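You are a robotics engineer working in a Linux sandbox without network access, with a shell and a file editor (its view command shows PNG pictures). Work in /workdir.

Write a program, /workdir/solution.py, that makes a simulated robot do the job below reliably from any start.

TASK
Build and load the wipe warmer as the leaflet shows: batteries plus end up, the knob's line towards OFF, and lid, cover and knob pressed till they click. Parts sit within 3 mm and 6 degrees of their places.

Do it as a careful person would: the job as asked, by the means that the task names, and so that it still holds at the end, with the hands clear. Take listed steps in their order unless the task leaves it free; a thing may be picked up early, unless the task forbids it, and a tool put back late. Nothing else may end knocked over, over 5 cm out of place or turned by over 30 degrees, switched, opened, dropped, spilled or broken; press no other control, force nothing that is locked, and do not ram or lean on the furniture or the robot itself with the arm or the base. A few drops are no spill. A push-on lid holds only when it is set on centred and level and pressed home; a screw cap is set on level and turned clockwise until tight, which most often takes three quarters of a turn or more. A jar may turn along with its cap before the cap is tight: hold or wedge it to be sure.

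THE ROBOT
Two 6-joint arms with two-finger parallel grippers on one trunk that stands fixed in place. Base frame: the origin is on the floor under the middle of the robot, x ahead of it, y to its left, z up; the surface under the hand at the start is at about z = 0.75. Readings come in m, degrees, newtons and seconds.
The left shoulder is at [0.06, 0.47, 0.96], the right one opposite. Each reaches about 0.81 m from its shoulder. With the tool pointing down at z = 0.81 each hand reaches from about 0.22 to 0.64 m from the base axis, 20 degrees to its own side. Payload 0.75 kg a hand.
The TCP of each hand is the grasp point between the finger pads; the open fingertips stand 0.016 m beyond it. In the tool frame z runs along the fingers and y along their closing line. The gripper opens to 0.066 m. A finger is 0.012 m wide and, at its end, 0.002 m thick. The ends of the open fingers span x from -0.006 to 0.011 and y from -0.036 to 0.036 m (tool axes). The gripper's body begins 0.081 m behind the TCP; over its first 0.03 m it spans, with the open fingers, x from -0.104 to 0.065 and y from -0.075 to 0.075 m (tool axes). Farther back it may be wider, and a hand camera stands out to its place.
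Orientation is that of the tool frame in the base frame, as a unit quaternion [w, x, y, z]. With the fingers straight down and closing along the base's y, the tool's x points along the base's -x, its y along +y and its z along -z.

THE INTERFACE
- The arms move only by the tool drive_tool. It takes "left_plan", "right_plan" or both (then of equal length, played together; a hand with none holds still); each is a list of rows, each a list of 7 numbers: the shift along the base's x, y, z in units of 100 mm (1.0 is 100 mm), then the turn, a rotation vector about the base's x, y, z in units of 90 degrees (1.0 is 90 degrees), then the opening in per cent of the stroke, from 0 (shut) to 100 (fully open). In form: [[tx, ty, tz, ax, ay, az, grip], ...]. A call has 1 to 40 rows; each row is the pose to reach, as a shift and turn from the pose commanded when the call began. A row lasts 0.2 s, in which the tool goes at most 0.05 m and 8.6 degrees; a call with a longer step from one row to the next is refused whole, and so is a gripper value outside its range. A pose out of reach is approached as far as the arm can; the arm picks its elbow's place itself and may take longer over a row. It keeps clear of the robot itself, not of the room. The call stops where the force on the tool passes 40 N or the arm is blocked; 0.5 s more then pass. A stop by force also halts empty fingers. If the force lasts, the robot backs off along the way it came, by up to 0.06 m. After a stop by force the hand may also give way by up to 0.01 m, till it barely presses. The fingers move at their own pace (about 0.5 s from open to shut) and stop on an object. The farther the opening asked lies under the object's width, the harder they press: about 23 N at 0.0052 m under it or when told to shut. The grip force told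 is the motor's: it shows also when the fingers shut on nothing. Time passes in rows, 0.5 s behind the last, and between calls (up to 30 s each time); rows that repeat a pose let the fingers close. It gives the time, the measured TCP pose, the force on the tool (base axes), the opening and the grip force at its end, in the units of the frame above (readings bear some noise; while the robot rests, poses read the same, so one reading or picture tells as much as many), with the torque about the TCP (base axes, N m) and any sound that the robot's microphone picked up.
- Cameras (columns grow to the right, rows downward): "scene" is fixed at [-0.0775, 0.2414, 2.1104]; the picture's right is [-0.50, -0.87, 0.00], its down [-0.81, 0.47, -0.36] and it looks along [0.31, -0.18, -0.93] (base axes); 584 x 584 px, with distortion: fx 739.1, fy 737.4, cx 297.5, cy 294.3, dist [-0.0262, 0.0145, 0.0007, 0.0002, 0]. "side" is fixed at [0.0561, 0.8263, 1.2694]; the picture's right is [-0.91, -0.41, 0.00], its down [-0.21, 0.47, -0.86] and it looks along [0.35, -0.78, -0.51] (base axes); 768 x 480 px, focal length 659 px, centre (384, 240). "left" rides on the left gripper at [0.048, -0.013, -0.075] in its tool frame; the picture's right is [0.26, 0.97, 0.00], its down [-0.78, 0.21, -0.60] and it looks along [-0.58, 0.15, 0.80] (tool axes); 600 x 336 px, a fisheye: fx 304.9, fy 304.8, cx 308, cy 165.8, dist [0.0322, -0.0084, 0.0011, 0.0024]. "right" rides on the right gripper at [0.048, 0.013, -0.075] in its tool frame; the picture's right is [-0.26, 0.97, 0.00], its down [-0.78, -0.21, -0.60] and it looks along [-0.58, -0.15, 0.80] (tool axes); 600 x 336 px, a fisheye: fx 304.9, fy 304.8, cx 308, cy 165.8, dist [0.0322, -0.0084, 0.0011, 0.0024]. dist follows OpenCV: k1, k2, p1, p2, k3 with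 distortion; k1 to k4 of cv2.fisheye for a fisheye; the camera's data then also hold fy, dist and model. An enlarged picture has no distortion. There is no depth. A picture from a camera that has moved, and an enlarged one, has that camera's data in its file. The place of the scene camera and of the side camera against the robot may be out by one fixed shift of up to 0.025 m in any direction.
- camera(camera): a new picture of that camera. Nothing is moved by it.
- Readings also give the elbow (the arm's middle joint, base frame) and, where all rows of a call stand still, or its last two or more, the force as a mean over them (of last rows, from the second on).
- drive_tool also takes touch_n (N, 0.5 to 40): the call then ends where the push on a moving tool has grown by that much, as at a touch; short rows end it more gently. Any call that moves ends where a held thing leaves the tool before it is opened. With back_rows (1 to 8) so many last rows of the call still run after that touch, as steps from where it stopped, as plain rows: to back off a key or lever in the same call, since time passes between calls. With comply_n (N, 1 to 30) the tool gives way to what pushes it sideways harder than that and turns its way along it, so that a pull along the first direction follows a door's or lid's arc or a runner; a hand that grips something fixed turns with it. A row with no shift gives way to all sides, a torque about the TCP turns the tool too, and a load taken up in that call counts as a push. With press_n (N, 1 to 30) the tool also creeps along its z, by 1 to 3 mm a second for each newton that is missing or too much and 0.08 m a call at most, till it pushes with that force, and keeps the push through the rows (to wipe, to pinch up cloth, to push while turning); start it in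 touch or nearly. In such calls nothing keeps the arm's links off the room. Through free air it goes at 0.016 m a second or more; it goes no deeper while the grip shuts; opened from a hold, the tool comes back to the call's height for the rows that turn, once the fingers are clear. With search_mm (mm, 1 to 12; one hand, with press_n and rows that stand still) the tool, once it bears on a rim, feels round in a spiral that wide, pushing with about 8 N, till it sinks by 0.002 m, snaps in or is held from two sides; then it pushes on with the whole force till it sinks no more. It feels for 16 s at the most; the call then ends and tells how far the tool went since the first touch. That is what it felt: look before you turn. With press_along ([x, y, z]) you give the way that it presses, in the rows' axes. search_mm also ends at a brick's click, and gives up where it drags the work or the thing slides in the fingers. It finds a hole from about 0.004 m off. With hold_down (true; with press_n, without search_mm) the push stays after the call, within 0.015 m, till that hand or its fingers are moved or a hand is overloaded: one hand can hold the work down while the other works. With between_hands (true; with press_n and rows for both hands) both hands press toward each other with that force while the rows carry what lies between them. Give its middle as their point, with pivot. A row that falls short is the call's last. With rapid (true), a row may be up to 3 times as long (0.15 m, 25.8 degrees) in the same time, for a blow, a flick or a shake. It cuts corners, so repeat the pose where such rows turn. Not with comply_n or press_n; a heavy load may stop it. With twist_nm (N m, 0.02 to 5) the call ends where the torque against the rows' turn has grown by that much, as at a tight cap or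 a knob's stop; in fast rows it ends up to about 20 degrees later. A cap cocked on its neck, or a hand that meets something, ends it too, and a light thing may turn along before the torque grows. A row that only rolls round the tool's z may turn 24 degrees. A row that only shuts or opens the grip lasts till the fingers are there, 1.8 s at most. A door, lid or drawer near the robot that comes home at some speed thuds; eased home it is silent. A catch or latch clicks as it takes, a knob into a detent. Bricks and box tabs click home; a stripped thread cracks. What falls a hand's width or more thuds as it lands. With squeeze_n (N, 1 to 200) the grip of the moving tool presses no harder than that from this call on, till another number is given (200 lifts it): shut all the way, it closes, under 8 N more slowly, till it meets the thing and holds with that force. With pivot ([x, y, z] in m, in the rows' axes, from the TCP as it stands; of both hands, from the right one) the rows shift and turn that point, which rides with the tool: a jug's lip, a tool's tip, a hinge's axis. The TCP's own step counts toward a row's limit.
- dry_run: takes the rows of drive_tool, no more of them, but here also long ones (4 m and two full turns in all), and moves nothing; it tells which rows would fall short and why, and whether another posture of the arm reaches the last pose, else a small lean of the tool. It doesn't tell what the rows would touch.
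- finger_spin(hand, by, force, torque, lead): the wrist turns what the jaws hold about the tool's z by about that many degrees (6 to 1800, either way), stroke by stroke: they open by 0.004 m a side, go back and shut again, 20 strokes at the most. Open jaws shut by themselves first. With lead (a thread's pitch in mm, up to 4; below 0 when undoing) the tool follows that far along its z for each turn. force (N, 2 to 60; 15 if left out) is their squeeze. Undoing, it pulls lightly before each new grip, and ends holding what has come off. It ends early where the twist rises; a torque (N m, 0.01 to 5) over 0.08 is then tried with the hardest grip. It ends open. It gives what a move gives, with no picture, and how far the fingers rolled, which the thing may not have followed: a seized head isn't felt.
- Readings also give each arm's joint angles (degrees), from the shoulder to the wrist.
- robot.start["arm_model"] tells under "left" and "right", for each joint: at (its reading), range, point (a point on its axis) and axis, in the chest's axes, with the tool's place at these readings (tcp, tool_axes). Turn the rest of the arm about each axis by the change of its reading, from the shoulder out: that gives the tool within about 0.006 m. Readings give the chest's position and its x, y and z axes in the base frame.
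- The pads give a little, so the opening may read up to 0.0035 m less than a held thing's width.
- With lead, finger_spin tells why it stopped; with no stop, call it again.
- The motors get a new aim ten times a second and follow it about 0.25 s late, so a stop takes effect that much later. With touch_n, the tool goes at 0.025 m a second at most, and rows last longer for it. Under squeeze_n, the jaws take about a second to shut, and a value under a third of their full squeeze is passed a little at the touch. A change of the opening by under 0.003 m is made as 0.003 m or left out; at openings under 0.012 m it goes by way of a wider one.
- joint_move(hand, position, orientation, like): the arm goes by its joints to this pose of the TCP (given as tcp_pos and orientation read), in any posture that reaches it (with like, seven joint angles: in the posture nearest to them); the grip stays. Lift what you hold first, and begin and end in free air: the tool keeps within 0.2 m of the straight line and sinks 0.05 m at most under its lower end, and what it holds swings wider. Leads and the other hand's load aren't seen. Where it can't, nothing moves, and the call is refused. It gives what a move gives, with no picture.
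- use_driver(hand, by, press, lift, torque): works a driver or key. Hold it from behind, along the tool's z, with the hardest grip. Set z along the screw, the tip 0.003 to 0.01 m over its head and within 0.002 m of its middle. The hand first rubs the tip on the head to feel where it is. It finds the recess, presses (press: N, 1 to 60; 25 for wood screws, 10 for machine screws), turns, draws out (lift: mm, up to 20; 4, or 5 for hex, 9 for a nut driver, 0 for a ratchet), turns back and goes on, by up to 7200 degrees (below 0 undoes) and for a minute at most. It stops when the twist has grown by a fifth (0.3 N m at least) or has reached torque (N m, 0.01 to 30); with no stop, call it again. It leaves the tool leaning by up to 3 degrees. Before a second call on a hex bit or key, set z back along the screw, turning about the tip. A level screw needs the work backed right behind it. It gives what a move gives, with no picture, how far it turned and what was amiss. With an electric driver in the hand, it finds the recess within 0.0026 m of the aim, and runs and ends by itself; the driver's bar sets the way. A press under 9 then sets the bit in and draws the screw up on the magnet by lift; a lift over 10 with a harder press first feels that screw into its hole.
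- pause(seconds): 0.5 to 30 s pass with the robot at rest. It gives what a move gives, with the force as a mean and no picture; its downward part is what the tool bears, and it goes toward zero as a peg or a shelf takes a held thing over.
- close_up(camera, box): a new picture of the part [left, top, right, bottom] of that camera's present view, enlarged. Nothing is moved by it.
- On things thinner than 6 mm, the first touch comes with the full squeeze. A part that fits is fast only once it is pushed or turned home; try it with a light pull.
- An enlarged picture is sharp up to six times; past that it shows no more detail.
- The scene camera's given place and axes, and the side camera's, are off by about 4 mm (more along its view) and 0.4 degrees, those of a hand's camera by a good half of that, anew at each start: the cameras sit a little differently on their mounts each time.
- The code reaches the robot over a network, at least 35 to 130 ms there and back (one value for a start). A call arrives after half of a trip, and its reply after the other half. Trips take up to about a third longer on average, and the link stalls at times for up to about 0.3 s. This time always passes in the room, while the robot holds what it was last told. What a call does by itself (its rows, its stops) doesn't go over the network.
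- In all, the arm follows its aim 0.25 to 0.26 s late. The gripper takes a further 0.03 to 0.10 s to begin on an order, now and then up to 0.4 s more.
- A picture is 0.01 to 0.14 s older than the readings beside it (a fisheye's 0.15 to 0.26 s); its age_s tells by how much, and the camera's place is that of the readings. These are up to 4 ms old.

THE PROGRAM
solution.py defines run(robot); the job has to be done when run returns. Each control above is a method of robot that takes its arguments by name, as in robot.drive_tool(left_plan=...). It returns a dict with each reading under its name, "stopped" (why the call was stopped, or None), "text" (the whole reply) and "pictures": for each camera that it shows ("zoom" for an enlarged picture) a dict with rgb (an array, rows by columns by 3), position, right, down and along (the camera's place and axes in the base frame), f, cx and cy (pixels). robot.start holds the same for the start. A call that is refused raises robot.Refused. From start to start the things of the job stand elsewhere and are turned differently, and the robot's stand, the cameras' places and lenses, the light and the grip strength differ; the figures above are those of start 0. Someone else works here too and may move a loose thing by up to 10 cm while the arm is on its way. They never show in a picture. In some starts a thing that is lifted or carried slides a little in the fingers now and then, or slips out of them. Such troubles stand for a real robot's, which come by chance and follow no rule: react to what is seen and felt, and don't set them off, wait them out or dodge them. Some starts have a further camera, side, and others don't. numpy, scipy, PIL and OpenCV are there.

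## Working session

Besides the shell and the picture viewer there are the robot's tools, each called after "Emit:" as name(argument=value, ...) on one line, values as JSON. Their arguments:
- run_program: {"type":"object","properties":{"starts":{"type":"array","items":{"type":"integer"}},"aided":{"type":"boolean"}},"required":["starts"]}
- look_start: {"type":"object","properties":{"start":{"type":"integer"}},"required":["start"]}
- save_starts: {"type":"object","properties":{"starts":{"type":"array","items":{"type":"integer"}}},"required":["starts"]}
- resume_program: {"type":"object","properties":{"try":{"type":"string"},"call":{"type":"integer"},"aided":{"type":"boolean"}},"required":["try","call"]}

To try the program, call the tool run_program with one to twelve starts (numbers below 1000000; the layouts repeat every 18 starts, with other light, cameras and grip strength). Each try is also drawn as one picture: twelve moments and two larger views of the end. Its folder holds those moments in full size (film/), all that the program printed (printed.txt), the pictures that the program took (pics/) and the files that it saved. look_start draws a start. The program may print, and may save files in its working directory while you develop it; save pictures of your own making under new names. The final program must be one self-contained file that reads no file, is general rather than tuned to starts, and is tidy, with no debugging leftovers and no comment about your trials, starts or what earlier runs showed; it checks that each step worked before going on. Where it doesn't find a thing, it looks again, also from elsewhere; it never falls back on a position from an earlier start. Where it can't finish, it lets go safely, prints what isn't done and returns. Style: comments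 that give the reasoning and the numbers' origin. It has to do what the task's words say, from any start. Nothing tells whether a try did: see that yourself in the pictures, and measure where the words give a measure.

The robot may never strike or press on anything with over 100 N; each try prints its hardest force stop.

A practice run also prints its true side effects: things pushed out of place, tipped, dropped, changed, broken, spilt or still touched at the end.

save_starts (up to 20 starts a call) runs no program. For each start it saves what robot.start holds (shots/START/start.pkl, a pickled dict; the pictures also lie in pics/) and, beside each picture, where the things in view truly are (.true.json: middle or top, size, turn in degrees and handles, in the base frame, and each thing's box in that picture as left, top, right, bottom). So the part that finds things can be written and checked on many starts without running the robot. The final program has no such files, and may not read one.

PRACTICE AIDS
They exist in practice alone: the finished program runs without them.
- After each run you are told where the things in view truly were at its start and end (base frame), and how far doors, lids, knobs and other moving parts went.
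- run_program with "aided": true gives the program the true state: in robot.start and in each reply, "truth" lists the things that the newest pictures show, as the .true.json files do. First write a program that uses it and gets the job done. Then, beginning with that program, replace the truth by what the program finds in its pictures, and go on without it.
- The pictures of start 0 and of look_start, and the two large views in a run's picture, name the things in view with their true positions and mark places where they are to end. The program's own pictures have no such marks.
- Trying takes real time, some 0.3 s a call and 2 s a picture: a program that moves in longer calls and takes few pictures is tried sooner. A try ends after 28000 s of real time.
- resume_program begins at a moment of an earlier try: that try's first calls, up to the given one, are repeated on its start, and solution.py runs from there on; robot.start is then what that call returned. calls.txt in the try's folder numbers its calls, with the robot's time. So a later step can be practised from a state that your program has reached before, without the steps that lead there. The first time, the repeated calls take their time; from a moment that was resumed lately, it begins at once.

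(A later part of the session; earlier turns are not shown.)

```bash
cd /workdir && cat src/a_base.py src/b_shape.py src/c_parts.py
```

```text
import copy
from dataclasses import dataclass

import cv2
import numpy as np
from scipy.optimize import least_squares
from scipy.spatial.transform import Rotation

# ----------------------------------------------------------------------------
# Poses. Lengths are in mm, angles in degrees, poses are 4 x 4 matrices.
# ----------------------------------------------------------------------------

RAD = np.pi / 180
UP = np.array([0.0, 0.0, 1.0])


def shift(x=0.0, y=0.0, z=0.0):
    pose = np.eye(4)
    pose[:3, 3] = x, y, z
    return pose


def turn(x=0.0, y=0.0, z=0.0):
    """The turn by this rotation vector."""
    pose = np.eye(4)
    pose[:3, :3] = cv2.Rodrigues(np.array([x, y, z], float) * RAD)[0]
    return pose


def flat(x, y, z, yaw):
    """The pose of a thing that stands level."""
    return shift(x, y, z) @ turn(z=yaw)


def inv(pose):
    out = np.eye(4)
    out[:3, :3] = pose[:3, :3].T
    out[:3, 3] = -out[:3, :3] @ pose[:3, 3]
    return out


def apply(pose, points):
    return np.asarray(points, float) @ pose[:3, :3].T + pose[:3, 3]


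def moved(pose, step):
    """The pose after a shift (step[:3]) and a turn about its own origin (step[3:])."""
    out = turn(*step[3:]) @ pose
    out[:3, 3] = pose[:3, 3] + step[:3]
    return out


def between(start, end):
    """The step for which moved(start, step) is end."""
    spin = Rotation.from_matrix(end[:3, :3] @ start[:3, :3].T).as_rotvec(degrees=True)
    return np.concatenate([end[:3, 3] - start[:3, 3], spin])


def yaw_of(pose):
    return np.arctan2(pose[1, 0], pose[0, 0]) / RAD


def tilt_of(pose):
    return np.arccos(np.clip(pose[2, 2], -1, 1)) / RAD


def wrap(angle, period=360.0):
    return (angle + period / 2) % period - period / 2


def norm(vectors):
    return np.linalg.norm(vectors, axis=-1)


def unit(vectors):
    return vectors / np.maximum(norm(vectors), 1e-9)[..., None]


def spread(sigma, frame, pose):
    """A pose's errors as columns, where they are independent shifts and turns of another frame."""
    axes = frame[:3, :3]
    swing = np.cross(axes.T, pose[:3, 3] - frame[:3, 3]).T * RAD
    return np.block([[axes, swing], [np.zeros((3, 3)), axes]]) * np.asarray(sigma, float)


class Trouble(Exception):
    """A step did not go as it should."""


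# ----------------------------------------------------------------------------
# Shapes: the edges that a camera can see, and the blocks that hide them.
# ----------------------------------------------------------------------------

def outline(sx, sy, radius, step):
    """Points and outward normals round a rectangle with rounded corners."""
    points, normals = [], []
    corners = np.array([[1, 1], [-1, 1], [-1, -1], [1, -1]]) * [sx / 2 - radius, sy / 2 - radius]
    for k in range(4):
        out = np.array([np.cos(k * np.pi / 2), np.sin(k * np.pi / 2)])
        side = corners[k] - corners[k - 1]
        count = int(round(norm(side) / step))
        for i in range(count):
            points.append(corners[k - 1] + side * (i + 0.5) / count + radius * out)
            normals.append(out)
        count = int(round(radius * np.pi / 2 / step))
        for i in range(count):
            angle = (k + (i + 0.5) / count) * np.pi / 2
            normals.append(np.array([np.cos(angle), np.sin(angle)]))
            points.append(corners[k] + radius * normals[-1])
    return np.array(points), np.array(normals)


class Shape:
    """A rigid thing, with its origin under the middle of its foot."""

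    def __init__(self, size, step=2.5):
        self.size = np.array(size, float)
        self.step = step
        # An edge sample: point, tangent, normal of its side face, bevel,
        # +1 / -1 / 0 for a top edge / foot edge / mark, and weight.
        self.edges = np.zeros((0, 12))
        self.posts = []
        self.blocks = np.zeros((0, 2, 3))
        self.colour, self.spots = None, np.zeros((0, 3))

    def paint(self, colour, z, places):
        """Spots on the top that show the thing's colour."""
        self.colour, self.spots = colour, np.array([(x, y, z) for x, y in places], float)

    def ring(self, sx, sy, radius, z, at=(0, 0), bevel=0.0, up=1, inner=False, weight=1.0, keep=None):
        """A level edge round a rounded rectangle (or a circle)."""
        points, normals = outline(sx, sy, radius, self.step)
        rows = np.zeros((len(points), 12))
        rows[:, :2] = points + at
        rows[:, 2] = z
        rows[:, 3], rows[:, 4] = -normals[:, 1], normals[:, 0]
        rows[:, 6:8] = -normals if inner else normals
        rows[:, 9:] = bevel, up, weight
        if keep is not None:
            rows = rows[keep(rows[:, 0], rows[:, 1])]
        self.edges = np.vstack([self.edges, rows])

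    def line(self, start, end, weight=1.0):
        start, end = np.array(start, float), np.array(end, float)
        count = max(1, int(round(norm(end - start) / self.step)))
        rows = np.zeros((count, 12))
        rows[:, :3] = start + np.outer((np.arange(count) + 0.5) / count, end - start)
        rows[:, 3:6] = unit(end - start)
        rows[:, 11] = weight
        self.edges = np.vstack([self.edges, rows])

    def corners(self, sx, sy, radius, z0, z1, at=(0, 0), weight=1.0):
        """Upright rounded corners; where they show as outline depends on the camera's place."""
        centres = {(at[0] + i * (sx / 2 - radius), at[1] + j * (sy / 2 - radius))
                   for i in (-1, 1) for j in (-1, 1)}
        self.posts += [(x, y, radius, z0, z1, weight) for x, y in sorted(centres)]

    def block(self, sx, sy, radius, z0, z1, at=(0, 0)):
        """Solid matter; rounded corners are filled with a few crossed boxes."""
        for angle in (20, 45, 70) if radius > 2 else (45,):
            hx = sx / 2 - radius * (1 - np.cos(angle * RAD))
            hy = sy / 2 - radius * (1 - np.sin(angle * RAD))
            box = [[at[0] - hx, at[1] - hy, z0], [at[0] + hx, at[1] + hy, z1]]
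            self.blocks = np.concatenate([self.blocks, [box]])

    def walls(self, sx, sy, radius, thick, z0, z1, at=(0, 0)):
        """Four walls round a hollow."""
        cut = 2 * min(radius, thick) * 0.7
        for side in (-1, 1):
            self.block(thick, sy - cut, 0, z0, z1, (at[0] + side * (sx - thick) / 2, at[1]))
            self.block(sx - cut, thick, 0, z0, z1, (at[0], at[1] + side * (sy - thick) / 2))

    def add(self, other, offset, weight=1.0):
        """Take in another shape, set at this offset."""
        edges = other.edges.copy()
        edges[:, :3] += offset
        edges[:, 11] *= weight
        self.edges = np.vstack([self.edges, edges])
        self.blocks = np.concatenate([self.blocks, other.blocks + offset])
        dx, dy, dz = offset
        self.posts += [(x + dx, y + dy, radius, z0 + dz, z1 + dz, share * weight)
                       for x, y, radius, z0, z1, share in other.posts]

    def hides(self, points, eye, grow):
        """Which points the blocks, grown by so many mm, hide from the eye (all in own axes)."""
        ray = eye - points
        ray[np.abs(ray) < 1e-6] = 1e-6
        low = (self.blocks[None, :, 0] - grow - points[:, None]) / ray[:, None]
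        high = (self.blocks[None, :, 1] + grow - points[:, None]) / ray[:, None]
        enter, leave = np.minimum(low, high).max(2), np.maximum(low, high).min(2)
        return ((enter < leave) & (leave > 0) & (enter < 1)).any(1)

    def distance(self, points):
        """How far points (in own axes) are from the blocks and the room under them."""
        under, over = self.blocks[:, 0] - points[..., None, :], points[..., None, :] - self.blocks[:, 1]
        under[..., 2] = 0
        return norm(np.maximum(np.maximum(under, over), 0)).min(-1)

    def seen_from(self, eye):
        """Points, tangents and weights of the edges that show from there (in own axes)."""
        point, tangent, side = self.edges[:, :3], self.edges[:, 3:6], self.edges[:, 6:9]
        bevel, up, weight = self.edges[:, 9:].T
        top = np.outer(up, UP)
        sight = eye - point
        side_shows, top_shows = (side * sight).sum(1) > 0, (top * sight).sum(1) > 0
        bevel_shows = ((side + top) * sight).sum(1) > 0
        # A bevel has two edges. As an outline the outer one counts; between
        # two faces that both show, its middle stands for both, with less weight.
        crease = side_shows & top_shows
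        share = np.where(crease, 0.5, np.where(top_shows, bevel_shows, ~bevel_shows))
        exact = point - bevel[:, None] * (share[:, None] * top + (1 - share[:, None]) * side)
        parts = [(point, exact, tangent, np.where(crease & (bevel > 0.4), 0.4, 1.0) * weight)]
        for x, y, radius, z0, z1, post_weight in self.posts:
            towards = eye[:2] - (x, y)
            half = np.arccos(min(1.0, radius / max(norm(towards), 1e-6)))
            heights = np.arange(z0 + self.step / 2, z1, self.step)
            for angle in np.arctan2(towards[1], towards[0]) + np.array([-half, half]):
                post = np.outer(heights, UP) + (x + radius * np.cos(angle), y + radius * np.sin(angle), 0)
                parts.append((post, post, np.tile(UP, (len(post), 1)), np.full(len(post), post_weight)))
        point, exact, tangent, weight = (np.concatenate(column) for column in zip(*parts))
        shows = ~self.hides(point, eye, -0.15)
        return exact[shows], tangent[shows], weight[shows]


# ----------------------------------------------------------------------------
# The kit. Its sizes were measured in close pictures, to about 0.3 mm.
# ----------------------------------------------------------------------------

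CAVITY_X = -38.0     # middle of the housing's cavity; the control block lies towards +x
CONTROL_X = 75.0
WELL_X = 35.1        # the tub's two wells lie this far either side of its middle
RIM_Z = 64.0
SHAFT_Y = -35.8
TRAY_FLOOR = 4.0


def housing_shape():
    shape = Shape((226, 116, 76))
    cavity, bay, shaft = (CAVITY_X, 0), (CONTROL_X, 20), (CONTROL_X, SHAFT_Y)
    shape.ring(150, 116, 9, RIM_Z, cavity, keep=lambda x, y: x < 35)
    shape.ring(76, 116, 0, RIM_Z, (CONTROL_X, 0), keep=lambda x, y: x > 38)
    shape.ring(133, 99, 0, 62.8, cavity, inner=True)
    shape.ring(136.2, 102.2, 0, RIM_Z, cavity, up=0, weight=0.5)
    shape.ring(226, 116, 8, 0, up=-1, bevel=0.5, weight=0.3)
    shape.corners(150, 116, 9, 5, 63, cavity, weight=0.6)
    shape.ring(36, 66.6, 3, 70, bay, bevel=0.7, weight=0.7)
    shape.ring(29.7, 60.8, 0, 70, bay, bevel=0.7, inner=True, weight=0.7)
    shape.ring(36, 66.6, 3, RIM_Z, bay, up=-1, weight=0.5)
    for y in (5, 35):
        shape.ring(27, 27, 13.5, RIM_Z, (CONTROL_X, y), inner=True)
    shape.ring(8, 8, 4, 76, shaft, bevel=0.8)
    shape.corners(8, 8, 4, 65, 75, shaft)
    shape.walls(150, 116, 9, 8.3, 0, 62.7, cavity)
    shape.walls(150, 116, 9, 6.7, 0, RIM_Z, cavity)
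    shape.block(226, 116, 9, 0, 10)
    shape.block(76, 116, 0, 0, RIM_Z, (CONTROL_X, 0))
    shape.walls(35.8, 66.4, 3, 2.8, 60, 70, bay)
    shape.block(7.6, 7.6, 3.8, 60, 76, shaft)
    shape.paint("white", RIM_Z, [(x, y) for x in (-90, -38, 10, 45, 103) for y in (-54, 54)])
    return shape


def heater_shape():
    shape = Shape((131, 97, 26))
    shape.ring(131, 97, 4, 4, bevel=0.6)
    shape.ring(5, 60, 0, 26, bevel=1)
    shape.ring(5, 60, 0, 4, up=-1, weight=0.3)
    shape.corners(5, 60, 1, 4, 25)
    shape.block(131, 97, 4, 0, 4)
    shape.block(4.9, 59.9, 1, 0, 26)
    shape.paint("metal", 4, [(x, y) for x in (-50, -25, 25, 50) for y in (-35, 0, 35)])
    return shape


def tub_shape():
    shape = Shape((131, 97, 44))
    for well in ((-WELL_X, 0), (WELL_X, 0)):
        shape.ring(60.8, 97, 3, 44, well, keep=lambda x, y: abs(x) > 6)
        shape.ring(55, 91.3, 1, 42.8, well, inner=True)
        shape.ring(57.4, 93.7, 1, 44, well, up=0, weight=0.5)
        shape.ring(60.8, 97, 3, 0, well, bevel=0.5, up=-1, weight=0.5)
        shape.corners(60.8, 97, 3, 1, 43, well)
        shape.walls(60.8, 97, 3, 2.8, 0, 42.7, well)
        shape.block(60.8, 97, 3, 0, 3, well)
    shape.block(12, 94, 0, 30, 44)
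    shape.paint("purple", 44, [(x, y) for x in (-35, 0, 35) for y in (-30, 0, 30)])
    return shape


def stack_shape():
    shape = Shape((53, 89, 30))
    shape.ring(53, 89, 4, 30)
    shape.ring(53, 89, 4, 0, up=-1, weight=0.5)
    shape.corners(53, 89, 4, 1, 29)
    shape.block(52.9, 88.9, 4, 0, 30)
    shape.paint("white", 30, [(x, y) for x in (-17, 0, 17) for y in (-34, -12, 12, 34)])
    return shape


def plate_shape():
    shape = Shape((53, 89, 15), step=2)
    shape.ring(53, 89, 0, 3, bevel=0.3)
    shape.ring(22, 44, 5, 15, bevel=0.7)
    shape.ring(16, 38, 2.5, 15, bevel=0.7, inner=True)
    shape.ring(22, 44, 5, 3, up=-1, weight=0.3)
    shape.block(53, 89, 0, 0, 3)
    shape.walls(21.9, 43.9, 5, 2.9, 0, 15)
    shape.paint("metal", 3, [(x, y) for x in (-19, 19) for y in (-36, -12, 12, 36)])
    return shape


def lid_shape():
    shape = Shape((146, 112, 32))
    shape.ring(146, 112, 8, 10, bevel=0.7)
    shape.ring(146, 112, 8, 6, bevel=0.7, up=-1)
    for x in (-35, 35):
        shape.ring(22, 48, 10, 11.5, (x, 0), up=0)
    shape.ring(12, 60, 2, 32, bevel=2, weight=0.5)
    shape.block(146, 112, 8, 6, 10)
    shape.block(11.9, 59.9, 2, 10, 32)
    shape.paint("purple", 10, [(x, y) for x in (-60, -16, 16, 60) for y in (-44, 0, 44)])
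    return shape


def battery_shape():
    shape = Shape((26, 26, 50), step=1.5)
    shape.ring(26, 26, 13, 47.4, bevel=0.4)
    shape.ring(26, 26, 13, 33.8, up=0)        # the green band marks the plus end
    shape.ring(26, 26, 13, 0, up=-1, bevel=0.4)
    shape.ring(7, 7, 3.5, 50, bevel=0.5)
    shape.corners(26, 26, 13, 1, 47)
    shape.block(25.8, 25.8, 12.9, 0, 47.4)
    shape.paint("green", 47.4, outline(17, 17, 8.5, 6)[0])
    return shape


def cover_shape():
    shape = Shape((43, 74, 20), step=2)
    shape.ring(43, 74, 3, 20, bevel=1)
    shape.ring(43, 74, 3, 0, up=-1, bevel=0.3, weight=0.5)
    shape.corners(43, 74, 3, 1, 19)
    shape.block(42.9, 73.9, 3, 0, 20)
    shape.paint("purple", 20, [(x, y) for x in (-14, 0, 14) for y in (-28, -10, 10, 28)])
    return shape


def knob_shape():
    shape = Shape((28, 28, 18), step=1.2)
    shape.ring(26.1, 26.1, 13.05, 17.2)
    shape.ring(28.6, 28.6, 14.3, 0, up=-1, weight=0.5)
    shape.corners(27.1, 27.1, 13.55, 2, 15, weight=0.5)
    for x in (-1.5, 1.5):                     # the white line points along the knob's -y
        shape.line((x, -1.7, 17.3), (x, -13.2, 17.3), weight=2)
    shape.line((-1.2, -1.7, 17.3), (1.2, -1.7, 17.3), weight=2)
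    shape.block(25.9, 25.9, 12.95, 0, 17.2)
    shape.paint("dark", 17.2, [(-8, -3), (8, -3), (-6, 6), (6, 6), (0, 4), (0, 9)])
    return shape


def tray_shape():
    shape = Shape((270, 300, 14), step=5)
    shape.ring(270, 300, 14, 13)
    shape.walls(269.9, 299.9, 14, 6, 0, 13)
    shape.block(268, 298, 14, 0, TRAY_FLOOR - 2)
    shape.paint("tray", 13, outline(262, 292, 14, 40)[0])
    return shape


def leaflet_shape():
    """A page that leans back by 30 degrees, towards +y; the origin is on its lower edge."""
    shape = Shape((420, 306, 265), step=8)
    corners = [(-210, 0, 1), (210, 0, 1), (210, 153, 265), (-210, 153, 265)]
    for k in range(4):
        shape.line(corners[k - 1], corners[k])
    for y in np.arange(5, 150, 10.0):
        shape.block(420, 10, 0, 0, (y - 5) * 265 / 153 + 0.5, (0, y))
    shape.paint("white", 7, [(x, 4) for x in range(-200, 201, 40)])
    return shape


@dataclass(eq=False)
class Kind:
    name: str
    shape: Shape
    symmetry: float            # it looks the same after this turn
    grips: tuple = ()          # (direction in its own frame, width) along which the fingers may close
    tips: float = 0.0          # height of the fingertips over its foot
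    mouth: float = 0.0         # height of its foot over its seat where it meets its hole
    drop: float = 0.0          # height of its foot over its seat where the fingers have to let go
    clicks: bool = False


def round_grips(width):
    return tuple((direction, width) for direction in range(0, 180, 15))


HOUSING = Kind("housing", housing_shape(), 360)
TRAY = Kind("tray", tray_shape(), 180)
LEAFLET = Kind("leaflet", leaflet_shape(), 360)
HEATER = Kind("heater plate", heater_shape(), 180, ((0, 5),), tips=13, mouth=54)
TUB = Kind("twin tub", tub_shape(), 180, ((0, 15.2),), tips=31, mouth=50)
# No finger fits beside a stack or a battery in its well, so these slide the last bit.
STACK = Kind("wipe stack", stack_shape(), 180, ((0, 53),), tips=21, mouth=41, drop=28)
PLATE = Kind("press plate", plate_shape(), 180, ((0, 22), (90, 44)), tips=7.5, mouth=11)
LID = Kind("lid", lid_shape(), 180, ((0, 12),), tips=18, mouth=6, clicks=True)
BATTERY = Kind("battery", battery_shape(), 15, round_grips(26), tips=37, mouth=42, drop=7)
COVER = Kind("battery cover", cover_shape(), 180, ((0, 43),), tips=10, mouth=6, clicks=True)
KNOB = Kind("knob", knob_shape(), 360, round_grips(27), tips=8, mouth=11, clicks=True)

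# The leaflet's steps in their order, each with its seat in the housing. OFF is
# printed on the housing's -y side, so the knob sits with the housing's own yaw.
STEPS = (
    (HEATER, shift(CAVITY_X, 0, 10)),
    (TUB, shift(CAVITY_X, 0, 14)),
    (STACK, shift(CAVITY_X - WELL_X, 0, 17)),
    (STACK, shift(CAVITY_X + WELL_X, 0, 17)),
    (PLATE, shift(CAVITY_X - WELL_X, 0, 47)),
    (PLATE, shift(CAVITY_X + WELL_X, 0, 47)),
    (LID, shift(CAVITY_X, 0, 58)),
    (BATTERY, shift(CONTROL_X, 5, 28)),
    (BATTERY, shift(CONTROL_X, 35, 28)),
    (COVER, shift(CONTROL_X, 20, RIM_Z)),
    (KNOB, shift(CONTROL_X, SHAFT_Y, 65)),
)
```

```bash
cd /workdir && cat src/d_vision.py src/e_kin.py src/f_hand.py src/g_arm.py
```

```text
# ----------------------------------------------------------------------------
# Pictures, and fitting a shape's edges to them.
# ----------------------------------------------------------------------------

def camera_pose(picture):
    pose = np.eye(4)
    axes = np.array([picture["right"], picture["down"], picture["along"]], float).T
    pose[:3, :3] = Rotation.from_matrix(axes).as_matrix()
    pose[:3, 3] = np.asarray(picture["position"], float) * 1000
    return pose


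class View:
    """An enlarged picture (so without distortion) and where its camera stands."""

    def __init__(self, picture, pose):
        self.rgb = np.ascontiguousarray(picture["rgb"])
        self.f = float(picture["f"])
        self.centre = np.array([picture["cx"], picture["cy"]], float) - 0.5
        self.pose = pose
        self.size = np.array(self.rgb.shape[1::-1])
        self.free = np.full(self.rgb.shape[:2], 255, np.uint8)    # 0 where the fingers are
        self.smooth = cv2.GaussianBlur(self.rgb.astype(np.float32), (0, 0), 0.9)
        self.gx = cv2.Scharr(self.smooth, cv2.CV_32F, 1, 0, scale=1 / 32)
        self.gy = cv2.Scharr(self.smooth, cv2.CV_32F, 0, 1, scale=1 / 32)
        self.grain = float(np.median(norm(self.gx[::4, ::4])))

    def project(self, points):
        """Pixels and depths of points given in the base frame."""
        local = apply(inv(self.pose), points)
        depth = np.maximum(local[..., 2], 1e-3)
        return self.centre + self.f * local[..., :2] / depth[..., None], depth

    def shows(self, pixels, margin=3):
        inside = ((pixels > margin) & (pixels < self.size - 1 - margin)).all(-1)
        spot = np.where(inside[..., None], pixels, 0).round().astype(int)
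        return inside & (self.free[spot[..., 1], spot[..., 0]] > 0)

    def hidden(self, points, others, grow=1.2):
        """Which points lie behind the other things, given as (shape, pose)."""
        gone = np.zeros(len(points), bool)
        for shape, pose in others:
            back = inv(pose)
            gone |= shape.hides(apply(back, points), apply(back, self.pose[:3, 3]), grow)
        return gone


def sample(image, pixels):
    """Bilinear values of an image at an array of pixels."""
    grid = pixels.reshape(len(pixels), -1, 2).astype(np.float32)
    values = cv2.remap(image, grid, None, cv2.INTER_LINEAR, borderMode=cv2.BORDER_CONSTANT)
    return values.reshape(pixels.shape[:-1] + image.shape[2:])


class Edges:
    """The edge samples of a shape that a view should show at some pose."""

    def __init__(self, view, shape, pose, others=()):
        own, tangent, weight = shape.seen_from(apply(inv(pose), view.pose[:3, 3]))
        points = apply(pose, own)
        pixel, depth = view.project(points)
        along = view.project(apply(pose, own + tangent))[0] - pixel
        keep = (depth > 15) & view.shows(pixel)
        keep[keep] = ~view.hidden(points[keep], others)
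        # Samples closer than some 4 pixels see the same grain, so they share their weight.
        weight = weight * np.minimum(1, norm(along) * shape.step / 4)
        self.own, self.pixel, self.weight = own[keep], pixel[keep], weight[keep]
        self.along = unit(along[keep])
        self.across = self.along[:, ::-1] * (-1, 1)

    def strength(self, view, reach):
        """How strong a parallel edge is at each whole pixel within reach, across each sample."""
        across = np.arange(-reach, reach + 1)[None, :, None, None] * self.across[:, None, None]
        along = np.array([-2.0, 0.0, 2.0])[None, None, :, None] * self.along[:, None, None]
        spots = self.pixel[:, None, None] + across + along
        gx, gy = sample(view.gx, spots).mean(2), sample(view.gy, spots).mean(2)
        nx, ny = self.across[:, 0, None, None], self.across[:, 1, None, None]
        strength = norm(gx * nx + gy * ny) - 1.5 * norm(gy * nx - gx * ny)
        return strength * view.shows(spots[:, :, 1], 1)

    def candidates(self, view, reach, count=4):
        """Offsets (pixels) and merits (0 to 1) of the strongest edges near each sample."""
        strength = self.strength(view, reach + 1)
        before, here, after = strength[:, :-2], strength[:, 1:-1], strength[:, 2:]
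        floor = 0.4 + 0.8 * view.grain
        peak = np.where((here > before) & (here >= after) & (here > floor), here - floor, 0)
        fine = 0.5 * (before - after) / np.minimum(before - 2 * here + after, -1e-6)
        best = np.argsort(-peak, axis=1)[:, :count]
        peak = np.take_along_axis(peak, best, 1)
        offset = best - reach + np.clip(np.take_along_axis(fine, best, 1), -0.5, 0.5)
        merit = peak / (peak + floor) * np.sqrt(peak / np.maximum(peak[:, :1], 1e-6))
        return offset, merit


class Fit:
    """A pose, the share of its edges that were found, and its information matrix."""

    def __init__(self, pose, score=0.0, support=0.0, information=None):
        self.pose, self.score, self.support = pose, score, support
        self.information = np.zeros((6, 6)) if information is None else information


def fit_edges(view, shape, guess, errors, others=(), reaches=(10, 5, 3), start=None):
    """Pull a shape's edges onto the picture's.

    errors tells how far the pose may lie from the guess (see spread). Each
    sample is drawn to the nearby edges by a bell curve that narrows from
    round to round, so stray edges lose their pull.
    """
    prior = np.linalg.inv(errors @ errors.T)
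    pose = guess if start is None else start
    axes = view.pose[:3, :3]
    for reach in reaches:
        edges = Edges(view, shape, pose, others)
        if len(edges.own) < 8:
            return Fit(pose)
        offset, merit = edges.candidates(view, reach)
        for width in np.geomspace(0.6 * reach, max(0.9, 0.25 * reach), 5):
            points = apply(pose, edges.own)
            pixel, depth = view.project(points)
            miss = offset - ((pixel - edges.pixel) * edges.across).sum(1)[:, None]
            pull = merit * np.exp(-0.5 * (miss / width) ** 2)
            total = pull.sum(1)
            miss = (pull * miss).sum(1) / np.maximum(total, 1e-9)
            weight = edges.weight * total / (total + 0.25) / (1.5 * width) ** 2
            lean = ((pixel - view.centre) * edges.across).sum(1)
            slope = np.column_stack([edges.across * view.f, -lean]) / depth[:, None] @ axes.T
            jacobian = np.hstack([slope, np.cross(points - pose[:3, 3], slope) * RAD])
            information = jacobian.T @ (weight[:, None] * jacobian)
            wanted = jacobian.T @ (weight * miss) + prior @ between(pose, guess)
            pose = moved(pose, np.linalg.solve(information + prior, wanted))
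    support = float((edges.weight * np.minimum(1, total / 0.4)).sum())
    return Fit(pose, support / edges.weight.sum(), support, information)


def best_fit(view, shape, guess, errors, others=(), tries=8, reaches=(20, 10, 5, 3)):
    """The best of several fits from starts scattered round the guess; a clear one ends the search."""
    scatter = np.random.default_rng(0).normal(size=(tries, 6))
    best, best_merit = Fit(guess), -np.inf
    for k in range(tries):
        start = moved(guess, errors @ scatter[k] * (k > 0))
        if k % 4 == 3:
            start = moved(best.pose, errors @ scatter[k] / 3)
        fit = fit_edges(view, shape, guess, errors, others, reaches, start)
        strain = norm(np.linalg.solve(errors, between(guess, fit.pose)))
        merit = fit.support * fit.score - 0.3 * strain ** 2
        if merit > best_merit:
            best, best_merit = fit, merit
        if best.score > 0.88:
            break
    return best


# ----------------------------------------------------------------------------
# The arm's kinematics. Joints: base, shoulder, elbow, roll, pitch, spin.
# ----------------------------------------------------------------------------

DOWN = turn(y=180)                 # fingers straight down, closing along the base's y
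JOINT_AXES = (2, 1, 1, 2, 1, 2)    # each joint's axis in its own link's frame
# Shoulder to wrist is 606 mm at full stretch. These leave the elbow bent by 24 and 18 degrees.
WORK_STRETCH = 593.0
FREE_STRETCH = 598.0
MOST_SPIN = 162.0                  # the joint ends at 175, and its reading may be 6 out


class Chain:
    """Forward and inverse kinematics, with the link lengths of the robot's arm model."""

    def __init__(self, start, side):
        model = start["arm_model"][side]
        point = np.array(model["point"] + [model["tcp"]]) * 1000
        self.shoulder = np.round(np.array(start["chest position"]) * 1000 + point[1])
        self.upper = norm(point[3] - point[1])
        self.fore = norm(point[5] - point[3])
        self.hand = norm(point[7] - point[5])
        # The upper arm is cranked: its line leans by this much at a reading of 0.
        rise = point[3] - point[1]
        ahead = np.cross(model["axis"][1], UP)
        self.crank = np.arctan2(rise @ ahead, rise[2]) / RAD - model["at"][1]
        # The left arm reads its base, roll and spin joints the other way round.
        mirror = np.sign(model["axis"][0][2])
        self.signs = np.array([mirror, 1, 1, mirror, 1, mirror])
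        elbow = self.upper * np.array([np.sin(self.crank * RAD), 0, np.cos(self.crank * RAD)])
        self.links = [self.shoulder, np.zeros(3), elbow, self.fore * UP, np.zeros(3), np.zeros(3)]

    def frames(self, joints):
        """The frames of the six joints and of the tool."""
        pose, frames = np.eye(4), []
        for link, axis, angle in zip(self.links, JOINT_AXES, joints):
            pose = pose @ shift(*link) @ turn(*np.eye(3)[axis] * angle)
            frames.append(pose)
        return frames + [pose @ shift(z=self.hand)]

    def tool(self, joints):
        return self.frames(joints)[-1]

    def jacobian(self, joints):
        """The tool's shift (mm) and turn (degrees) for a degree of each joint."""
        *frames, tool = self.frames(joints)
        axes = np.array([frame[:3, axis] for frame, axis in zip(frames, JOINT_AXES)])
        levers = tool[:3, 3] - np.array([frame[:3, 3] for frame in frames])
        return np.hstack([np.cross(axes, levers) * RAD, axes]).T

    def wrist(self, tool):
        """The wrist's place, seen from the shoulder."""
        return tool[..., :3, 3] - self.hand * tool[..., :3, 2] - self.shoulder

    def solve(self, tool):
        """Joint angles for tool poses (elbow up, wrist bent down); stretched if out of reach."""
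        wrist = self.wrist(tool)
        cosine = (norm(wrist) ** 2 - self.upper ** 2 - self.fore ** 2) / (2 * self.upper * self.fore)
        bend = np.arccos(np.clip(cosine, -1, 1))
        lean = np.arctan2(norm(wrist[..., :2]), wrist[..., 2]) - np.arctan2(
            self.fore * np.sin(bend), self.upper + self.fore * np.cos(bend))
        out = unit(wrist * (1, 1, 0))
        along = out * np.sin(lean + bend)[..., None] + UP * np.cos(lean + bend)[..., None]
        left = np.cross(UP, out)
        rest = np.stack([np.cross(left, along), left, along], -2) @ tool[..., :3, :3]
        angles = np.stack([np.arctan2(out[..., 1], out[..., 0]), lean, bend,
                           np.arctan2(rest[..., 1, 2], rest[..., 0, 2]),
                           np.arccos(np.clip(rest[..., 2, 2], -1, 1)),
                           np.arctan2(rest[..., 2, 1], -rest[..., 2, 0])], -1)
        return angles / RAD + (0, -self.crank, self.crank, 0, 0, 0)

    def strain(self, tool):
        """How awkward tool poses are: 0 at ease, about 1 near a limit, infinite beyond it."""
        stretch = norm(self.wrist(tool))
        joints = self.solve(tool)
        pitch, spin = joints[..., 4], np.abs(joints[..., 5])
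        cost = np.maximum(0, 1 + (stretch - WORK_STRETCH) / 25) ** 2 + (spin / MOST_SPIN) ** 2
        return np.where((stretch < WORK_STRETCH) & (stretch > 200) & (pitch > 20) & (spin < MOST_SPIN),
                        cost, np.inf)

    def within_reach(self, tool):
        """The pose, drawn in level towards the shoulder as far as need be."""
        wrist = self.wrist(tool)
        excess = norm(wrist[:2]) - np.sqrt(FREE_STRETCH ** 2 - wrist[2] ** 2)
        return shift(*-max(0.0, excess) * unit(wrist[:2])) @ tool


# ----------------------------------------------------------------------------
# The hand, in the tool frame. The fingers were measured in the hand cameras'
# pictures; the rest follows the robot's description.
# ----------------------------------------------------------------------------

FULL_OPENING = 66.0
TIP = np.array([4.3, 0.0, 16.0])     # midway between the fingertips


def finger_points(profile, opening):
    """Points (x, depth behind the inner face, z) on both fingers. The inner faces toe in."""
    x, depth, z = np.array(profile, float).T
    y = opening / 2 + depth + 0.11 * (TIP[2] - z)
    return np.array([np.column_stack([x, side * y, z]) for side in (-1, 1)])


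# A finger is a wedge, which stands on a rounded root.
WEDGE = [(-0.4, 0, 16), (9, 0, 16), (-0.4, 2.8, 16), (9, 2.8, 16),
         (-20, 0, -38), (20.3, 0, -38), (-20, 20, -38), (20.3, 20, -38)]
ROOT = [(x, depth, z) for depth in (0, 22)
        for x, z in ((-20, -38), (20.3, -38), (27.5, -46), (29, -51), (10, -70), (-34, -70))]
# The crisp lines of a finger: its end, its two flanks and the window in it.
FINGER_LINES = [((9, 0, 16), (-0.35, 0, 16)), ((-0.35, 0, 16), (-14.75, 0, -24)),
                ((9, 2.83, 16), (16, 14, -19)), ((3.14, 0, -0.9), (6.74, 0, -20.9)),
                ((3.14, 0, -0.9), (-3.86, 0, -20.9))]


def finger_shape(opening):
    shape = Shape((0, 0, 0), step=1.2)
    for line in FINGER_LINES:
        for start, end in finger_points(line, opening):
            shape.line(start, end)
    return shape


def hand_points(opening):
    """Points on the hand's underside, and the room to be kept round each."""
    wedge = np.array(WEDGE, float)
    rungs = [wedge[:4] + share * (wedge[4:] - wedge[:4]) for share in (0, 0.15, 0.35, 0.6, 1)]
    fingers = finger_points(np.vstack(rungs + [ROOT]), opening).reshape(-1, 3)
    camera = [(x, y, -68) for x in (35, 50, 66) for y in (-30, -15, 0, 15, 30)]
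    rail = [(x, y, -81) for x in (-25, 0, 25) for y in (-75, -55, -35, 35, 55, 75)]
    bracket = [(x, y, -94) for x in (-108, -88, -68, -48) for y in (-30, 0, 30)]
    body = np.array(camera + rail + bracket, float)
    return np.vstack([fingers, body]), np.repeat([0.5, 6.0], [len(fingers), len(body)])


def grasp_pose(spot, direction, lean=0.0):
    """The tool with its tips at a spot, closing along a direction, leaning about that line."""
    return shift(*spot) @ turn(z=direction - 90) @ DOWN @ turn(y=lean) @ shift(*-TIP)


def room(tools, opening, obstacles):
    """The least spare room of the hand at each tool pose, among (shape, pose) obstacles."""
    points, margins = hand_points(opening)
    spare = np.full(tools.shape[:-2], 50.0)
    for shape, pose in obstacles:
        own = inv(pose) @ tools
        if norm(own[..., :2, 3]).min() < norm(shape.size[:2]) / 2 + 170:
            spots = points @ np.swapaxes(own[..., :3, :3], -1, -2) + own[..., None, :3, 3]
            spare = np.minimum(spare, (shape.distance(spots) - margins).min(-1))
    return spare


# ----------------------------------------------------------------------------
# One arm. Its poses are the true ones: the readings corrected by the joints'
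# offsets, which are found anew from the hand camera's pictures.
# ----------------------------------------------------------------------------

WIDE_BOX = [60, 0, 540, 160]       # of a hand camera's picture: the fingers and all that is under them
STIFFNESS = np.array([45, 220, 220, 15, 50, 8]) * RAD     # N m a degree, from pressing on a table
ROW_MM, ROW_DEGREES = 34.0, 6.0    # under the limits of 50 and 8.6, with room for the slack


def slack(radius):
    """Where friction leaves each joint against its aim after moving up (first row) or down.

    The shoulder bears the arm's weight, so its share grows with the tool's distance.
    """
    far = (radius - 350) / 200
    return np.array([[-0.28, 0.28 + 0.27 * far, 0.0, -0.16, -0.1, -0.22],
                     [0.3, 1.42 + 0.75 * far, 0.93, 0.18, 0.17, 0.33]])


class Arm:
    def __init__(self, robot, side):
        self.robot, self.side = robot, side
        self.chain = Chain(robot.start, side)
        self.offsets = np.zeros(6)
        self.slack_error = np.zeros((2, 6))
        self.opening = FULL_OPENING        # as asked for; width is as read
        self.heard = ""
        self.read(robot.start)
        self.command = self.chain.tool(self.joints)
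        self.given_mount = inv(self.command) @ camera_pose(robot.start["pictures"][side])
        self.mount = self.given_mount
        # Over the robot's own platform the arm hides nothing and is clear of the other one.
        outward = np.sign(self.chain.shoulder[1])
        self.rest = flat(*self.chain.shoulder + (-20, -230 * outward, 60), -90 * outward) @ DOWN

    def read(self, reply):
        joints = np.array(reply[self.side + "_joint angles"])[[0, 1, 3, 4, 5, 6]] * self.chain.signs
        # The angles are rounded to 0.1 degree, or 1 mm; the tool's place is read ten times finer.
        miss = np.array(reply[self.side + "_tcp_pos"]) * 1000 - self.chain.tool(joints)[:3, 3]
        self.joints = joints + np.linalg.pinv(self.chain.jacobian(joints)[:3]) @ miss
        self.width = reply[self.side + "_grip_width"] * 1000
        self.force = np.array(reply[self.side + "_wrist_force"], float)

    @property
    def tool(self):
        return self.chain.tool(self.joints + self.offsets)

    def send(self, aims):
        """Play rows of joint aims. Rows count from the pose last commanded, so that is kept."""
        for first in range(0, len(aims), 40):
            poses = [self.chain.tool(aim) for aim in aims[first:first + 40]]
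            rows = [[*map(float, between(self.command, pose) / np.repeat([100, 90], 3)),
                     float(100 * self.opening / FULL_OPENING)] for pose in poses]
            try:
                reply = self.robot.drive_tool(**{self.side + "_plan": rows})
            except self.robot.Refused as refusal:
                raise Trouble(f"a move was refused: {refusal}") from refusal
            self.read(reply)
            self.heard += reply["text"]
            self.command = poses[-1]
            if reply["stopped"] or "commanded pose is now the measured" in reply["text"]:
                self.command = self.chain.tool(self.joints)
            if reply["stopped"]:
                raise Trouble(reply["stopped"])

    def follow(self, path, push=0.0, free=True):
        """Go through the poses, each joint aimed ahead by its friction, bearing down by push (N)."""
        wanted = np.vstack([self.joints, self.chain.solve(np.array(path)) - self.offsets])
        count = len(wanted)
        aims = []
        for k, (joints, load) in enumerate(zip(wanted, np.broadcast_to(push, count))):
            travel = wanted[min(k + 2, count - 1)] - wanted[max(k - 3, 0)]
            way = np.clip(travel / 0.12, -1, 1)
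            share = np.array([1 + way, 1 - way]) / 2
            radius = norm(self.chain.tool(joints)[:2, 3] - self.chain.shoulder[:2])
            torque = -load * self.chain.jacobian(joints)[2] / RAD / 1000
            aims.append(joints - (share * (slack(radius) + self.slack_error)).sum(0) + torque / STIFFNESS)
        self.send(self.lead_in(aims[0]) + aims[1:] + aims[-1:])
        if free:
            self.slack_error += 0.2 * share * np.clip(self.joints - wanted[-1], -0.4, 0.4)

    def lead_in(self, aim):
        """Rows from the present command to this aim."""
        step = between(self.command, self.chain.tool(aim))
        count = int(max(norm(step[:3]) / ROW_MM, norm(step[3:]) / ROW_DEGREES)) + 1
        return list(np.linspace(self.chain.solve(self.command), aim, count + 1)[1:])

    def line(self, start, end, pace=ROW_MM):
        """Poses along a straight line, eased in and out. The wrist turns the way its joints allow."""
        first, last = self.chain.solve(start), self.chain.solve(end)
        shares = np.linspace(0, 1, 9)
        samples = [self.chain.tool(first + share * (last - first)) for share in shares]
        turning = 8 * max(norm(between(a, b)[3:]) for a, b in zip(samples, samples[1:]))
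        length = max(norm(end[:3, 3] - start[:3, 3]) / pace, turning / ROW_DEGREES)
        speeds = np.array([0.4] + [1.0] * int(np.ceil(length - 0.8)) + [0.4])
        path = []
        for share in np.cumsum(speeds) / speeds.sum():
            pose = self.chain.tool(first + share * (last - first))
            pose[:3, 3] = start[:3, 3] + share * (end[:3, 3] - start[:3, 3])
            path.append(self.chain.within_reach(pose))
        return path

    def go(self, *poses, pace=ROW_MM, **options):
        stops = [self.tool] + [self.chain.within_reach(pose) for pose in poses]
        self.follow([pose for a, b in zip(stops, stops[1:]) for pose in self.line(a, b, pace)], **options)

    def settle(self, pose, point, tolerance, tries=4):
        """Correct the pose until a point of the tool frame is within tolerance; height counts half."""
        for attempt in range(tries + 1):
            miss = (apply(self.tool, point) - apply(pose, point)) * (1, 1, 0.5)
            if norm(miss) < tolerance or attempt == tries:
                return norm(miss)
            self.go(pose)

    def grip(self, opening):
        """Move the fingers; at 0 they squeeze whatever is between them."""
        self.opening = min(opening, FULL_OPENING)
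        self.send([self.chain.solve(self.command)] * 2)

    def start_up(self):
        """A move by the joints to the resting pose also makes the commanded pose known."""
        try:
            reply = self.robot.joint_move(
                hand=self.side, position=list(map(float, self.rest[:3, 3] / 1000)),
                orientation=list(map(float, np.roll(Rotation.from_matrix(self.rest[:3, :3]).as_quat(), 1))),
                like=list(map(float, np.insert(self.chain.solve(self.rest) * self.chain.signs, 2, 0))))
        except self.robot.Refused:
            self.go(self.rest)
        else:
            self.read(reply)
            self.command = self.chain.tool(self.joints) if reply["stopped"] else self.rest

    def look(self, box=WIDE_BOX):
        """The hand camera's view, taken at rest, with the fingers masked."""
        for _ in range(3):
            picture = self.robot.close_up(camera=self.side, box=box)["pictures"]["zoom"]
            drift = between(self.chain.tool(self.joints) @ self.given_mount, camera_pose(picture))
            if norm(drift * np.repeat([1, 2], 3)) < 1.0:
                break
            self.read(self.robot.pause(seconds=0.5))
        view = View(picture, self.tool @ self.mount)
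        for profile in (WEDGE, ROOT):
            for finger in finger_points(profile, self.width):
                hull = cv2.convexHull(view.project(apply(self.tool, finger))[0].round().astype(np.int32))
                cv2.fillConvexPoly(view.free, hull, 0)
                cv2.polylines(view.free, [hull], True, 0, 9)
        return view
```

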